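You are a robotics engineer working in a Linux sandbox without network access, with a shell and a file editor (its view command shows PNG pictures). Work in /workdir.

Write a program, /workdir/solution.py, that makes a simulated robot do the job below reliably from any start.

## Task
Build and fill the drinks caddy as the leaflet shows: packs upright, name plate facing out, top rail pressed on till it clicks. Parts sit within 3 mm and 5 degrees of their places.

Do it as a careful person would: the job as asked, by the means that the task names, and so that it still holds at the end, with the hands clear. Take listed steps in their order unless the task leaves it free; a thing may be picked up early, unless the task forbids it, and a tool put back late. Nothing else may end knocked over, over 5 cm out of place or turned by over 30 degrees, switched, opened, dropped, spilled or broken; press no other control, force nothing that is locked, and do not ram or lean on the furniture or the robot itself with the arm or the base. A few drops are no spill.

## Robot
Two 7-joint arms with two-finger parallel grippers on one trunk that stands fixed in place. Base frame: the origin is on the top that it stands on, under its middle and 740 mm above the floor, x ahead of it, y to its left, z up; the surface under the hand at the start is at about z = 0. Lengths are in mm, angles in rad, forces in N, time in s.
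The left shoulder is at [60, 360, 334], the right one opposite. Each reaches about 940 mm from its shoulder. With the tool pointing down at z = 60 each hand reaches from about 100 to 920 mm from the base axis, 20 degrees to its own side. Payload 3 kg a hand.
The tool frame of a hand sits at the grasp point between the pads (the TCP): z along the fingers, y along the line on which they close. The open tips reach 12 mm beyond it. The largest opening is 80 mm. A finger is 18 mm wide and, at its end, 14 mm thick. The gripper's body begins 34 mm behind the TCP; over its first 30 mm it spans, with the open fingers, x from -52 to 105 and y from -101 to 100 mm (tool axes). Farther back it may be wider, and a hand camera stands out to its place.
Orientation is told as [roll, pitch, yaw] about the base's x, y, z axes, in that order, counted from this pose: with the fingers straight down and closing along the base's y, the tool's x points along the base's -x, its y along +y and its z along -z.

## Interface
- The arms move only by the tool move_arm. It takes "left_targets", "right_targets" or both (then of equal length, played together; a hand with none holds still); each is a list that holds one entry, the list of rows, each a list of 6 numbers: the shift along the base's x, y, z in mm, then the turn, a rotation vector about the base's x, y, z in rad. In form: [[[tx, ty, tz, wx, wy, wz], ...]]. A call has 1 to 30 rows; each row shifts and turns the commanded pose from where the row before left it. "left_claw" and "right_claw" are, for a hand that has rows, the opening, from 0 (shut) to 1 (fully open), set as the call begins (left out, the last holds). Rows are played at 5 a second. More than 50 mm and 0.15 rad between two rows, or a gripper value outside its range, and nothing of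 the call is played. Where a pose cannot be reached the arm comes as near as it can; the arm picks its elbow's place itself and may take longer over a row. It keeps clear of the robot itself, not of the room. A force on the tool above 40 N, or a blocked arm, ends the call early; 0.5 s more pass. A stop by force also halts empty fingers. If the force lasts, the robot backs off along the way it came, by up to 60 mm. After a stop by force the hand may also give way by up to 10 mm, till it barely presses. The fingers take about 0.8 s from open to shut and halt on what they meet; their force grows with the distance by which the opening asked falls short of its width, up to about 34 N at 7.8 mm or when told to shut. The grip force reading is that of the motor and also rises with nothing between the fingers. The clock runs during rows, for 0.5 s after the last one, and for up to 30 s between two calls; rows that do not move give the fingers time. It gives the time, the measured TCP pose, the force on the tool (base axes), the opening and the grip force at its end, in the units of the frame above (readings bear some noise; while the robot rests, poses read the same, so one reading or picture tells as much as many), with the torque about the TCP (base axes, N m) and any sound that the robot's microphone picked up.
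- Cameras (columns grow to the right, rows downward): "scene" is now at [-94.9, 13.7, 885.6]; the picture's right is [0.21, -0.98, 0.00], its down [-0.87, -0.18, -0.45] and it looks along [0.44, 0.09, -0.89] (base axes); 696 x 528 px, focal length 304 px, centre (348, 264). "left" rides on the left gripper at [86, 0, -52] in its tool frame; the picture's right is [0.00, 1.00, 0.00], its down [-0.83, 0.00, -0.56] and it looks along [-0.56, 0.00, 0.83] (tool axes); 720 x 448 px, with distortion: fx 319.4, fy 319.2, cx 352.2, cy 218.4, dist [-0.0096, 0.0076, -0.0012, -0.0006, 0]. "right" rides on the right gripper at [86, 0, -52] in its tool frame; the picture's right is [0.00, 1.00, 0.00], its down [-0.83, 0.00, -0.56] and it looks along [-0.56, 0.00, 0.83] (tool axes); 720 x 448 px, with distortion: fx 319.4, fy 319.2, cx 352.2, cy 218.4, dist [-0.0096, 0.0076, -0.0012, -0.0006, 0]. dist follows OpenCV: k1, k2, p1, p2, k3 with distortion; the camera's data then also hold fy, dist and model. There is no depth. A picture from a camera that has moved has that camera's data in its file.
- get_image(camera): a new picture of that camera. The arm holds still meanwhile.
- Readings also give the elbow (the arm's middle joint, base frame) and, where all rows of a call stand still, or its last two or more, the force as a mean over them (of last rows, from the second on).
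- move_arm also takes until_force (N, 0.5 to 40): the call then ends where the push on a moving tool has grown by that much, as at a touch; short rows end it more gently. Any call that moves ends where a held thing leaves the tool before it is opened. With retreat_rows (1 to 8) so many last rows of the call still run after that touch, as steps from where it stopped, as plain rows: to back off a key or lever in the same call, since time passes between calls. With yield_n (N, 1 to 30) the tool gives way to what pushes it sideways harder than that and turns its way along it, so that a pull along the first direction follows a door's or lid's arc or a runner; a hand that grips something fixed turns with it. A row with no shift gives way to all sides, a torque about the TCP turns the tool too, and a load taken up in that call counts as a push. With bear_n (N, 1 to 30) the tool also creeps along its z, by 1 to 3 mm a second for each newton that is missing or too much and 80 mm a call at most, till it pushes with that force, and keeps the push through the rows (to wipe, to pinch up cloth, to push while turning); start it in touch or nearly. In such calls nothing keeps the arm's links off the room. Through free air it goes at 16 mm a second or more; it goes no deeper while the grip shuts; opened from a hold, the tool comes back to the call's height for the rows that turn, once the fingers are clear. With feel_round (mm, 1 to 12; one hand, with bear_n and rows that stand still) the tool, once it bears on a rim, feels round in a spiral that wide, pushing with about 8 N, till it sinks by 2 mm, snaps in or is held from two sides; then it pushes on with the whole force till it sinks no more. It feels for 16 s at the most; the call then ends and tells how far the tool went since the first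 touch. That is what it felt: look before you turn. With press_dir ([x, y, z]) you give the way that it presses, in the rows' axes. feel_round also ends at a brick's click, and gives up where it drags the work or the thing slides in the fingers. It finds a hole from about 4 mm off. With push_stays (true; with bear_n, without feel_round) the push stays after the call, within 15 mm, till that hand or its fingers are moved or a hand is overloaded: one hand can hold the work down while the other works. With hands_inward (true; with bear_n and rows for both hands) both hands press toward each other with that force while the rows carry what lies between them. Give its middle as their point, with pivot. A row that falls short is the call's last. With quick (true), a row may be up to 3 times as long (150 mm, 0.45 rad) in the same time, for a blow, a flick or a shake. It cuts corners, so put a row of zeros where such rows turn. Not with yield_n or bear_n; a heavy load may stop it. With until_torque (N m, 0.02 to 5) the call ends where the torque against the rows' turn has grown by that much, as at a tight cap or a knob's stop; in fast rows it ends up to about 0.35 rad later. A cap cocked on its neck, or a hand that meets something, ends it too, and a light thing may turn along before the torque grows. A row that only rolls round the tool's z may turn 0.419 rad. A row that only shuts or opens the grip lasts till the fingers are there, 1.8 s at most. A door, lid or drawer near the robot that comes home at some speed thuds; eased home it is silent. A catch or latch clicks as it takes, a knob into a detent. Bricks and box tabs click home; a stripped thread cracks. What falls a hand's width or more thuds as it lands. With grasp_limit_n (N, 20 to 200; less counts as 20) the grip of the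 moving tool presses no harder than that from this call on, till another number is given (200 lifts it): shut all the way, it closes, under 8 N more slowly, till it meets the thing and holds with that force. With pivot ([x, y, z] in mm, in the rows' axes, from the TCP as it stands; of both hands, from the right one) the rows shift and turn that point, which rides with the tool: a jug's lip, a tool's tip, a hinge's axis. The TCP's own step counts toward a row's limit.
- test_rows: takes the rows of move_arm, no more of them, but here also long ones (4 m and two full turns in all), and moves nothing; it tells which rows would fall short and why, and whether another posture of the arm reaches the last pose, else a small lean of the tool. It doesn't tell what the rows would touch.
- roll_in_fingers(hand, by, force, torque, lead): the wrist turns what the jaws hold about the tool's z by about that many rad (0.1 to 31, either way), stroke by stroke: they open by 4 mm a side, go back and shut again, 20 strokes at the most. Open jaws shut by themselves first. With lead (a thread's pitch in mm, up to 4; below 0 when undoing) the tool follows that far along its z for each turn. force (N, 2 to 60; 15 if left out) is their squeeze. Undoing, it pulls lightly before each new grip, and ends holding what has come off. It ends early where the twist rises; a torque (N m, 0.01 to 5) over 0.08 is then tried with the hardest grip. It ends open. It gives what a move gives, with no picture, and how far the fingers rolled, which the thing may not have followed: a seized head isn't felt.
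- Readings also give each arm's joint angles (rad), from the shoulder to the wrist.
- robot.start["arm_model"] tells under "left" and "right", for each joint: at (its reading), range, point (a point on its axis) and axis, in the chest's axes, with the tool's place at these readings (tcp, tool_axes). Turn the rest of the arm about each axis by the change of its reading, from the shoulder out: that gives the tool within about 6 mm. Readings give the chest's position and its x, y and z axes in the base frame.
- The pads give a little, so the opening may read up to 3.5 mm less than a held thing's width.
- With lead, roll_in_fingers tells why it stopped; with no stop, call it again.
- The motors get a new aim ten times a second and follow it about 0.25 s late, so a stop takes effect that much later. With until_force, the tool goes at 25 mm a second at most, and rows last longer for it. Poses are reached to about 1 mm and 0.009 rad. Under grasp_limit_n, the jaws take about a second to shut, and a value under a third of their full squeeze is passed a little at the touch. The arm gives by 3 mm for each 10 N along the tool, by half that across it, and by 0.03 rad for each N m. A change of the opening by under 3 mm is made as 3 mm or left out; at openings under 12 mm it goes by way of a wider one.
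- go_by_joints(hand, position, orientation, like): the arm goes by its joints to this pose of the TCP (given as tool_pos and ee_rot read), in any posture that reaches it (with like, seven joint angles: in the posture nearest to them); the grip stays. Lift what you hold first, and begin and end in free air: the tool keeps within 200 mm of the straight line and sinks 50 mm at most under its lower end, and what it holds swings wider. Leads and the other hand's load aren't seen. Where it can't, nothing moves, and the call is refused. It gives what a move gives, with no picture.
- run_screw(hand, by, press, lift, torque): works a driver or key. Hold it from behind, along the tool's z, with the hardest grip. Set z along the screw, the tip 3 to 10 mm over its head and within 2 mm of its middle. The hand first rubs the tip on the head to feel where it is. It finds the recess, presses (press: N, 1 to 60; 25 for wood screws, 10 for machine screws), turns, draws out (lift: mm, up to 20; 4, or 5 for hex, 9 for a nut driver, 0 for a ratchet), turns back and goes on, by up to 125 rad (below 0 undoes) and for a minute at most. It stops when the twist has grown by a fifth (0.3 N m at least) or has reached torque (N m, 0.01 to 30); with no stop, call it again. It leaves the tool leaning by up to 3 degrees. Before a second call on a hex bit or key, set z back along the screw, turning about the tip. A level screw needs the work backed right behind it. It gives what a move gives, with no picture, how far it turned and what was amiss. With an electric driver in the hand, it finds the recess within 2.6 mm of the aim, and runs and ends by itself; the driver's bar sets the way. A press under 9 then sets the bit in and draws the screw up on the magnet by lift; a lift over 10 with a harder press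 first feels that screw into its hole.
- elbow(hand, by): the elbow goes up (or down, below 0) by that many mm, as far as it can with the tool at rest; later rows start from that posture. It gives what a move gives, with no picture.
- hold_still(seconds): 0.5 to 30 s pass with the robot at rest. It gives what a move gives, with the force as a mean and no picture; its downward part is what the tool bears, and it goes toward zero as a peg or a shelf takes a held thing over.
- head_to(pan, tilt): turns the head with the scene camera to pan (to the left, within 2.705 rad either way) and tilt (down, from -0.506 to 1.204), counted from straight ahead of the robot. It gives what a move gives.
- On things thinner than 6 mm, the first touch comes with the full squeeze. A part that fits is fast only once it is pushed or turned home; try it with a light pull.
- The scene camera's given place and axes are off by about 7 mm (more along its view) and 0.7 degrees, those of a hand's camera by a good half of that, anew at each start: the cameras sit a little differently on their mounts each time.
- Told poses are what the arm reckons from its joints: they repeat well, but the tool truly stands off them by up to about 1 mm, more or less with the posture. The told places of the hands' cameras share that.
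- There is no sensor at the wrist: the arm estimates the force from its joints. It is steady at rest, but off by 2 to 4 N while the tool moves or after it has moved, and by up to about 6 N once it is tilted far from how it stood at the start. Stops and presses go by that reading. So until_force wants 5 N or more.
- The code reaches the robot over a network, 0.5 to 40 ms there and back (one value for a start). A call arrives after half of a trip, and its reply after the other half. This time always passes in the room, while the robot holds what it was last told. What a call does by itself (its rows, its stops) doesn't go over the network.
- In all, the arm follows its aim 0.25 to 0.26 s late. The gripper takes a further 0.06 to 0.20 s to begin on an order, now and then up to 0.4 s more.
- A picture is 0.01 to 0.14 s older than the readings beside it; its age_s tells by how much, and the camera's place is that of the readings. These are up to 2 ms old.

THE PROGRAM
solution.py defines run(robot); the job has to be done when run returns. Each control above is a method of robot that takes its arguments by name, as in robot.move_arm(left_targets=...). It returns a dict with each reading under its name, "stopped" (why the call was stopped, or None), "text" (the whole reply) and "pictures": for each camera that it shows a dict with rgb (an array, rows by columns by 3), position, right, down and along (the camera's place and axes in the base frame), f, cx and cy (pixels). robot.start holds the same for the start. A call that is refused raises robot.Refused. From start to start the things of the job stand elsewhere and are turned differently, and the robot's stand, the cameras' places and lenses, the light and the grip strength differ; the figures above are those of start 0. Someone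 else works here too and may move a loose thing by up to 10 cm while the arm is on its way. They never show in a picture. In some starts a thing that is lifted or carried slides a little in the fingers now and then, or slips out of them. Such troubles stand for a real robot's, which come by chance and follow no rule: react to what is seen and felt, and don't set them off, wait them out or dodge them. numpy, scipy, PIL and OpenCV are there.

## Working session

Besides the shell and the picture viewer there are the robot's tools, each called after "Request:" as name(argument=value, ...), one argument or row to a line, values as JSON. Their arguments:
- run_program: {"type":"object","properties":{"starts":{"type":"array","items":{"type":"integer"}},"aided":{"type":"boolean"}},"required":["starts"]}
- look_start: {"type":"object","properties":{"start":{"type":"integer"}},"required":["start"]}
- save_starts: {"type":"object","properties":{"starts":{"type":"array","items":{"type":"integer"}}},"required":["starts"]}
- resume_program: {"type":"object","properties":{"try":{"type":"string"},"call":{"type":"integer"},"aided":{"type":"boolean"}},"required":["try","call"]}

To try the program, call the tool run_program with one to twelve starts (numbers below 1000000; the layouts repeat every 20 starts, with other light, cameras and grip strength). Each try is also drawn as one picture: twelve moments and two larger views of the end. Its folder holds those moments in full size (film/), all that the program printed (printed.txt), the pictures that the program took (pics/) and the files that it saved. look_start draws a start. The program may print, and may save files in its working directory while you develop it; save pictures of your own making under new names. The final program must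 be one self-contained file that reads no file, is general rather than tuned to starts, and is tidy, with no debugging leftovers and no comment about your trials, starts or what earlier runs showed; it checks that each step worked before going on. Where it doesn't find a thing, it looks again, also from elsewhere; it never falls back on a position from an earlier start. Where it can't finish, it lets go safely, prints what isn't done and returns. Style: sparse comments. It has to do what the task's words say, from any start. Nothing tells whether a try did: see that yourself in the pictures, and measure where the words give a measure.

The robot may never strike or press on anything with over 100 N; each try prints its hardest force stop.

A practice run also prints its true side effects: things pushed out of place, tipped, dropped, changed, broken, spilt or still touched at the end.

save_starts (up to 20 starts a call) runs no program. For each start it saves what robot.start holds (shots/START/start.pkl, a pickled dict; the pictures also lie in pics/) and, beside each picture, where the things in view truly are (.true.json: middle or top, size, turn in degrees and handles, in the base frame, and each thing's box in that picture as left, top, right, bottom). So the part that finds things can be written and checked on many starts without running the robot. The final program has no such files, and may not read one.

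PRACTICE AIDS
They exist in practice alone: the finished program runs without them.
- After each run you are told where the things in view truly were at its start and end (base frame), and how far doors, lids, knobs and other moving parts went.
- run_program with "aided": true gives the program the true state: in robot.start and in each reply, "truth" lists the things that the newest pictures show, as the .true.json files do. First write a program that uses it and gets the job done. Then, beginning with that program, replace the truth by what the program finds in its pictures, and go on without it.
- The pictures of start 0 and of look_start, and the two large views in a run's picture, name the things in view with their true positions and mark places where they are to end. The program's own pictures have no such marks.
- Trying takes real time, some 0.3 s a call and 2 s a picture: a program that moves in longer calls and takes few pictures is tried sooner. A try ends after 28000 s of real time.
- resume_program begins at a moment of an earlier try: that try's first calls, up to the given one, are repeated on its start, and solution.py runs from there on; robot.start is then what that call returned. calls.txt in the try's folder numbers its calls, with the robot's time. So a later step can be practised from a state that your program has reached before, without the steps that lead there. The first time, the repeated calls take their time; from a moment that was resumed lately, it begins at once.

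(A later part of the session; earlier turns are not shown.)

View /workdir/v/m.png

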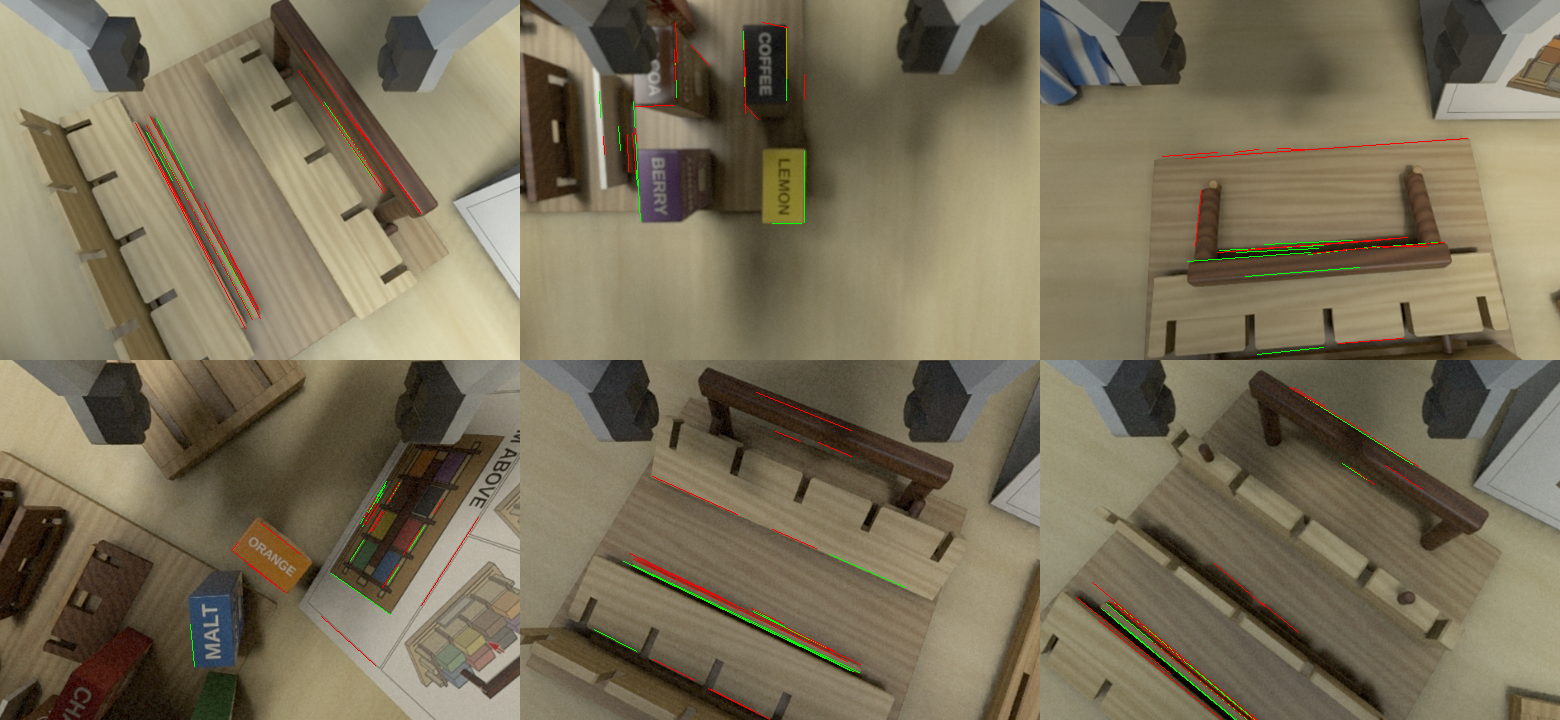

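```bash
cd /workdir; wc -l src/*.py; ls dev; cat src/a_geom.py src/b_parts.py
```

```text
   180 src/a_geom.py
   206 src/b_parts.py
   224 src/c_vision.py
   274 src/d_search.py
   186 src/e_arm.py
   177 src/f_cell.py
   225 src/g_scene.py
   306 src/h_handling.py
   281 src/i_job.py
  2059 total
bak
cal0.py
dbg.py
dr.sh
drop.py
drops.py
dry.py
dry0.py
ds.py
dv.py
ed.py
evb.py
evg.py
fake.py
k1.py
kin0.py
m1.py
m2.py
m3.py
m4.py
md.sh
metro.py
mk.sh
mont.py
mot0.py
mot1.py
om.py
probe.py
r.sh
run_survey.py
rv.py
t1.py
t2.py
t3.py
t4.py
t5.py
t6.py
t7.py
t8.py
t9.py
tfall.py
vis0.py
"""Builds and fills the drinks caddy: name plate, walls, dividers, packs, top rail."""
import copy
import functools
import itertools
from collections import namedtuple

import cv2
import numpy as np
from scipy.optimize import linear_sum_assignment
from scipy.sparse.csgraph import dijkstra
from scipy.spatial.transform import Rotation

PI = np.pi
EX, EY, EZ = np.eye(3)
CORNERS = np.array(list(itertools.product((-1.0, 1.0), repeat=3)))
GROW = np.array([[-1.0], [1.0]])


class Trouble(Exception):
    """A step did not work."""


# ---------------------------------------------------------------- geometry

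def rot(vector):
    return cv2.Rodrigues(np.asarray(vector, float))[0]


def rotvec(matrix):
    return Rotation.from_matrix(matrix).as_rotvec()


def pose(p=(0, 0, 0), R=np.eye(3)):
    T = np.eye(4)
    T[:3, :3], T[:3, 3] = R, p
    return T


def flat(x, y, z, yaw=0.0):
    return pose((x, y, z), rot(EZ * yaw))


def inv(T):
    return pose(-T[:3, :3].T @ T[:3, 3], T[:3, :3].T)


def apply(T, points):
    return np.asarray(points) @ T[:3, :3].T + T[:3, 3]


def shifted(T, by):
    return pose(T[:3, 3] + by, T[:3, :3])


def nudged(T, twist):
    """T shifted and turned about its own origin, in outer axes."""
    return pose(T[:3, 3] + twist[:3], rot(twist[3:]) @ T[:3, :3])


def twisted(poses, twists):
    """As nudged, for many twists at once."""
    moved = np.broadcast_to(poses, twists.shape[:-1] + (4, 4)).copy()
    turns = Rotation.from_rotvec(twists[..., 3:].reshape(-1, 3)).as_matrix().reshape(twists.shape[:-1] + (3, 3))
    moved[..., :3, :3], moved[..., :3, 3] = turns @ moved[..., :3, :3], moved[..., :3, 3] + twists[..., :3]
    return moved


def gap(A, B):
    """The twist that takes A to B."""
    return np.r_[B[:3, 3] - A[:3, 3], rotvec(B[:3, :3] @ A[:3, :3].T)]


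def line(A, B, step=45.0, turn=0.13):
    """Evenly spaced poses after A, up to B."""
    twist = gap(A, B)
    count = max(1, int(np.ceil(max(norm(twist[:3]) / step, norm(twist[3:]) / turn))))
    return [nudged(A, twist * (k + 1) / count) for k in range(count)]


def yaw_of(T):
    return np.arctan2(T[1, 0], T[0, 0])


def wrap(angle):
    return (angle + PI) % (2 * PI) - PI


def norm(v):
    return np.linalg.norm(v, axis=-1)


def around(middle, half):
    return middle - half, middle + half


def box(x, y, z):
    return np.array([x, y, z], float).T


def hidden(eye, points, boxes):
    """Whether a box lies between the eye and each point."""
    ray = (points - eye)[:, None, :]
    ray = np.where(np.abs(ray) < 1e-9, 1e-9, ray)
    a, b = (boxes[:, 0] - eye) / ray, (boxes[:, 1] - eye) / ray
    enter, leave = np.minimum(a, b).max(-1), np.maximum(a, b).min(-1)
    return ((enter < leave) & (leave > 0) & (enter < 1)).any(-1)


def solids(boxes, poses):
    """The boxes at each pose, as rows of middle, half sizes and axes."""
    poses = np.reshape(poses, (-1, 4, 4))
    middle = boxes.mean(1) @ poses[:, :3, :3].transpose(0, 2, 1) + poses[:, None, :3, 3]
    half = np.tile((boxes[:, 1] - boxes[:, 0]) / 2, (len(poses), 1))
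    return np.c_[middle.reshape(-1, 3), half, np.repeat(poses[:, :3, :3].reshape(-1, 9), len(boxes), 0)]


def separations(first, second, cap):
    """For each solid of the first set, its least gap to the second (below 0: overlap), or cap if that is less."""
    axes = second[:, 6:].reshape(-1, 3, 3)
    local = np.einsum("abi,bij->abj", first[:, None, :3] - second[:, :3], axes)
    i, j = np.nonzero((np.abs(local) - second[:, 3:6]).max(-1) - norm(first[:, None, 3:6]) < cap)
    a, b = first[i], second[j]
    back = a[:, 6:].reshape(-1, 3, 3).transpose(0, 2, 1)
    C = back @ axes[j]
    t = back @ (b[:, :3] - a[:, :3])[..., None]
    A, ha, hb = np.abs(C), a[:, 3:6, None], b[:, None, 3:6]
    p, q = [1, 2, 0], [2, 0, 1]
    faces = np.maximum(np.abs(t[..., 0]) - ha[..., 0] - (A * hb).sum(2),
                       np.abs((C * t).sum(1)) - hb[:, 0] - (A * ha).sum(1))
    crossed = (np.abs(t[:, q] * C[:, p] - t[:, p] * C[:, q]) - ha[:, p] * A[:, q] - ha[:, q] * A[:, p]
               - hb[..., p] * A[..., q] - hb[..., q] * A[..., p])
    crossed = np.where(A < 0.999, crossed / np.sqrt(np.maximum(1 - C ** 2, 1e-6)), -np.inf)
    least = np.full(len(first), float(cap))
    np.minimum.at(least, i, np.maximum(faces.max(1), crossed.max((1, 2))))
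    return least


def separation(first, second, cap=60.0):
    return separations(first, second, cap).min()


class Shape:
    """Solid boxes and the edges that show in a picture, in a part's own axes."""

    def __init__(self, boxes):
        self.boxes = np.array(boxes, float)
        self.lo, self.hi = self.boxes[:, 0].min(0), self.boxes[:, 1].max(0)
        self.edges, self.posts = np.zeros((0, 13)), []

    def edge(self, a, b, face, other, bright=0):
        """An edge between two faces; bright is 1 where `face` is the brighter side, -1 where darker."""
        a, b = np.array(a, float), np.array(b, float)
        cuts = np.linspace(a, b, int(np.ceil(norm(b - a) / 12)) + 1)
        rows = [np.r_[p, q, face, other, bright] for p, q in zip(cuts, cuts[1:])]
        self.edges = np.vstack([self.edges, rows])

    def rim(self, x, y, z, up=1, hole=False, bright=0, trim=0.8):
        """The four edges round a level rectangle."""
        out = -1 if hole else 1
        for i, s in enumerate((-out, out)):
            self.edge((x[0] + trim, y[i], z), (x[1] - trim, y[i], z), up * EZ, s * EY, bright)
            self.edge((x[i], y[0] + trim, z), (x[i], y[1] - trim, z), up * EZ, s * EX, bright)

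    def uprights(self, x, y, z, notch=False):
        for (i, sx), (j, sy) in itertools.product(enumerate((-1, 1)), repeat=2):
            self.edge((x[i], y[j], z[0]), (x[i], y[j], z[1]), sy * EY, (-sx if notch else sx) * EX)

    def outline(self, eye):
        """The edges, and the flanks of the dark round posts as seen from eye."""
        rows = [self.edges]
        for x, radius, z0, z1 in self.posts:
            toward = np.r_[eye[0] - x, eye[1], 0]
            near = min(radius / norm(toward), 0.9)
            toward /= norm(toward)
            cuts = np.linspace(z0, z1, int((z1 - z0) / 12) + 2)
            for side in (-1, 1):
                out = toward * near + side * np.cross(EZ, toward) * np.sqrt(1 - near ** 2)
                p = x * EX + radius * out
                rows.append([np.r_[p + a * EZ, p + b * EZ, toward, out, -1] for a, b in zip(cuts, cuts[1:])])
        return np.vstack(rows)


# ---------------------------------------------------------------- parts (mm; x along the part, z up from its foot)

TRAY_TOP, BASE_TOP, GROOVE_FLOOR, WALL_TOP = 10.0, 18.0, 10.0, 64.0
FLOORS = (0, TRAY_TOP, BASE_TOP)
SIDE_Y, PLATE_Y, ROW_Y = 41.0, -61.0, 23.0
NOTCH_X = (-112.0, -56.0, 0.0, 56.0, 112.0)
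CELL_X = (-84.0, -28.0, 28.0, 84.0)
PEG_X, PEG_HEIGHT, NOTCH_DEPTH, NOTCH_HALF, BEVEL = 84.0, 14.0, 23.2, 3.6, 1.5
BACK_ROW = ("berry", "coffee", "chai", "malt")
FRONT_ROW = ("orange", "cocoa", "lemon", "mint")
TINTS = {"berry": (0.34, 0.26), "coffee": (0.10, -0.17), "chai": (0.81, -0.23), "malt": (-0.20, 0.25),
         "orange": (0.49, -0.87), "cocoa": (0.41, -0.37), "lemon": (0.17, -1.14), "mint": (-0.29, -0.47)}


def slot_shape():
    shape = Shape([box((-138, 138), (-70, 70), (0, BASE_TOP))])
    shape.rim(around(0, 45.5), around(PLATE_Y, 2.65), BASE_TOP, hole=True, bright=1)
    return shape


def base_shape():
    shape = slot_shape()
    shape.rim((-138, 138), (-70, 70), BASE_TOP)
    for y, half in ((-SIDE_Y, 3.75), (0, 8.75), (SIDE_Y, 3.75)):
        shape.rim(around(0, 127.75), around(y, half), BASE_TOP, hole=True, bright=1)
    return shape


def leaflet_shape():
    shape = Shape([box((-210, 210), (0, 4), (0, 297))])
    for side in (-1, 1):
        shape.edge((210 * side, 0, 3), (210 * side, 0, 294), -EY, side * EX, bright=1)
    shape.edge((-208, 0, 297), (208, 0, 297), -EY, EZ, bright=1)
    shape.edge((-208, 0, 0), (208, 0, 0), -EY, -EZ)
    return shape


def block_shape(length, thickness, height):
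    x, y = around(0, length / 2), around(0, thickness / 2)
    shape = Shape([box(x, y, (0, height))])
    shape.rim(x, y, height)
    shape.rim(x, y, 0, up=-1)
    shape.uprights(x, y, (1, height - 1))
    return shape


def wall_shape(thickness, pegs=()):
    y, top = around(0, thickness / 2), WALL_TOP - GROOVE_FLOOR
    floor = top - NOTCH_DEPTH
    ends = [-127] + [x + s * NOTCH_HALF for x in NOTCH_X for s in (-1, 1)] + [127]
    teeth = list(zip(ends[::2], ends[1::2]))
    shape = Shape([box((-127, 127), y, (0, floor))] + [box(x, y, (floor, top)) for x in teeth]
                  + [box(around(x, 4), (-4, 4), (top, top + PEG_HEIGHT)) for x in pegs])
    for x in teeth:
        shape.rim(np.where(np.abs(x) < 127, x + np.array([BEVEL, -BEVEL]), x), y, top)
    for x in NOTCH_X:
        for s in (-1, 1):
            lip = x + s * NOTCH_HALF
            shape.edge((lip, y[0] + 0.8, top - BEVEL), (lip, y[1] - 0.8, top - BEVEL), (EZ - s * EX) / np.sqrt(2), -s * EX)
        shape.uprights(around(x, NOTCH_HALF), y, (floor + 1, top - 2), notch=True)
        for side in y:
            shape.edge((x - 3, side, floor), (x + 3, side, floor), EZ, np.sign(side) * EY)
    shape.uprights((-127, 127), y, (1, top - 2))
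    shape.rim((-127, 127), y, 0, up=-1)
    shape.posts = [(x, 3.95, top + 2, top + PEG_HEIGHT - 2) for x in pegs]
    return shape


def divider_shape():
    y, top = (-3, 3), WALL_TOP - BASE_TOP
    notches = [around(-SIDE_Y, NOTCH_HALF), around(0, 5 + NOTCH_HALF), around(SIDE_Y, NOTCH_HALF)]
    ends = [-53, *np.ravel(notches), 53]
    shape = Shape([box((-53, 53), y, (NOTCH_DEPTH, top))]
                  + [box(x, y, (0, NOTCH_DEPTH)) for x in zip(ends[::2], ends[1::2])])
    bevelled = around(0, 52.85), around(0, 2.85)
    shape.rim(*bevelled, top - 0.15)
    shape.uprights(*bevelled, (1, top - 1))
    for side in (-1, 1):
        shape.edge((52.85 * side, -2.2, 0.15), (52.85 * side, 2.2, 0.15), side * EX, -EZ)
        for left, right in zip(ends[::2], ends[1::2]):
            shape.edge((left + 2, 2.85 * side, 0.15), (right - 2, 2.85 * side, 0.15), side * EY, -EZ)
    for x in notches:
        shape.uprights(x, y, (2.5, NOTCH_DEPTH - 1), notch=True)
        for side in y:
            shape.edge((x[0] + 1, side, NOTCH_DEPTH), (x[1] - 1, side, NOTCH_DEPTH), -EZ, np.sign(side) * EY)
    return shape


def rail_shape():
    x, y, z = around(0, 93.4), around(0, 7.6), (58.0, 72.4)
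    shape = Shape([box(x, y, z)] + [box(around(s * PEG_X, 6), (-6, 6), (0, z[0])) for s in (-1, 1)])
    shape.rim(x, y, z[1], trim=2)
    shape.rim(x, y, z[0], up=-1, trim=2)
    shape.uprights(x, y, (z[0] + 2, z[1] - 2))
    for s in (-1, 1):
        shape.posts.append((s * PEG_X, 7.9, 3, z[0] - 3))
        for angle in np.arange(8) * PI / 4:
            out = rot(EZ * angle) @ EX
            middle, half = s * PEG_X * EX + 7.7 * out, 2.2 * np.cross(EZ, out)
            shape.edge(middle - half, middle + half, -EZ, out)
    return shape


def rack_shape(part):
    """The two ridges between which a thin part stands on its tray."""
    return Shape([box(around(0, 0.7 * part.hi[0]), around(side * (part.hi[1] + 3), 2), (0, 9)) for side in (-1, 1)])


def racked_shape(part):
    racked = Shape(np.vstack([part.boxes, RACKS[part].boxes]))
    racked.edges = part.edges
    return racked


def built_shape(parts):
    """The base with the edges of the given (shape, pose) parts added, and without the rims that they fill."""
    built = Shape(BASE.boxes)
    built.edges = BASE.edges
    for shape, T in parts:
        local = apply(inv(T), (built.edges[:, :3] + built.edges[:, 3:6]) / 2)
        covered = ((local > shape.lo - 1.5) & (local < shape.hi + 1.5)).all(1) & (built.edges[:, 12] > 0)
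        e = shape.edges
        added = np.c_[apply(T, e[:, :3]), apply(T, e[:, 3:6]), e[:, 6:9] @ T[:3, :3].T, e[:, 9:12] @ T[:3, :3].T, e[:, 12]]
        built.edges = np.vstack([built.edges[~covered], added])
    return built


BASE, SIDE, MIDDLE = base_shape(), wall_shape(6), wall_shape(16, (-PEG_X, PEG_X))
DIVIDER, RAIL = divider_shape(), rail_shape()
PLATE, PACK, SLOT, LEAFLET = block_shape(90, 4.2, 34), block_shape(45.3, 25.3, 82), slot_shape(), leaflet_shape()
RACKS = {part: rack_shape(part) for part in (SIDE, DIVIDER, PLATE)}
BODY_HEIGHTS = {MIDDLE: (0, WALL_TOP - GROOVE_FLOOR), RAIL: RAIL.boxes[0, :, 2]}
TRAY = Shape([box((-141, 141), (-141, 141), (0, TRAY_TOP))])
RESTS = (np.eye(3), rot(EX * PI / 2), rot(EY * PI / 2))
ABOUT_FACE, HEAD_DOWN = flat(0, 0, 0, PI), pose((0, 0, 82), rot(EY * PI))
LEAFLET_LEAN, LEAFLET_X = np.radians(30), 492.0

# The hand in the tool's axes: palm, body, camera, the box opposite it, flange, round wrist.
HAND = np.array([box((-20, 20), (-101, 101), (-58, -34)), box((-31, 31), (-103, 103), (-105, -58)),
                 box((20, 106), (-18, 18), (-95, -36)), box((-53, -20), (-20, 20), (-90, -45)),
                 box((-52, 52), (-52, 52), (-165, -105)),
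                 *(box(around(0, x), around(0, y), (-290, -165)) for x, y in ((70, 36), (57, 57), (36, 70)))])
# The room that the hand's camera needs to see what is held.
LENS = np.array([box((70, 100), (-10, 10), (-60, -30))])

# The room: table, back wall, shelf, the robot's camera mast with its foot, and its two round columns.
ROOM = np.array([box((-200, 900), (-1200, 1200), (-100, 0)), box((728, 900), (-1200, 1200), (0, 900)),
                 box((425, 900), (-1200, 1200), (640, 900)),
                 box((-120, 12), (-18, 18), (0, 900)), box((-120, 69), (-27, 27), (0, 104)), box((-60, 60), (-55, 55), (0, 60)),
                 *(box((-100, x), around(y, half), (0, 400)) for y in (-360, 360) for x, half in ((135, 35), (120, 62), (98, 80)))])


def body_of(shape):
    """The corners of a part's main block, without pegs and posts."""
    lo, hi = shape.lo.copy(), shape.hi.copy()
    lo[2], hi[2] = BODY_HEIGHTS.get(shape, (lo[2], hi[2]))
    return lo, hi


def finger_boxes(width):
    """Both fingers in the tool's axes, as stacked boxes."""
    steps = ((12, 2, 0, 15), (2, -7, 0, 18), (-7, -20, 7, 23), (-20, -40, 10, 27))
    return np.array([box((-10, 10), sorted((s * (width / 2 + inner), s * (width / 2 + outer))), (z1, z0))
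                     for s in (-1, 1) for z0, z1, inner, outer in steps])


def pads_shape(width):
    """The edges of the dark pads that the hand's camera sees, in the tool's axes."""
    shape, w = Shape([box((0, 1), (0, 1), (-200, -199))]), width / 2
    for s in (-1, 1):
        shape.edge((8.25, s * (w + 1), 9.2), (8.25, s * (w + 7), 9.2), EX, EZ, -1)
        shape.edge((-8.25, s * (w + 1), -6.4), (-8.25, s * (w + 6), -6.4), -EZ, -EX, -1)
        shape.edge((8.25, s * (w + 9.45), -4.5), (8.25, s * (w + 9.45), 7), EX, s * EY, -1)
        shape.edge((6, s * (w + 7.93), -6.4), (-6, s * (w + 7.93), -6.4), -EZ, s * EY, -1)
    return shape


def hand(poses, width):
    return solids(np.vstack([HAND, finger_boxes(width)]), poses)


def levelled(shape, T):
    """T laid exactly on the floor that it nearly rests on, if there is one."""
    k = np.abs(T[2, :3]).argmax()
    tilt = np.cross(T[:3, k] * np.sign(T[2, k]), EZ)
    middle = (shape.lo + shape.hi) / 2
    level = nudged(T @ pose(middle), np.r_[0, 0, 0, tilt]) @ pose(-middle)
    lift = min(np.array(FLOORS) - apply(level, [shape.lo, shape.hi])[:, 2].min(), key=abs)
    return shifted(level, EZ * lift) if abs(lift) < 2.5 and norm(tilt) < 0.03 else T


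class Thing:
    def __init__(self, name, shape, T):
        self.name, self.shape, self.T = name, shape, T
        self.home, self.lost, self.missed = None, False, []

    @property
    def middle(self):
        return apply(self.T, (self.shape.lo + self.shape.hi) / 2)

    @property
    def boxes(self):
        """The room that it claims. A pack in its cell yields a little to a finger's back."""
        return self.shape.boxes - GROW * EY * 4.4 * (self.shape is PACK and self.home is not None)
```

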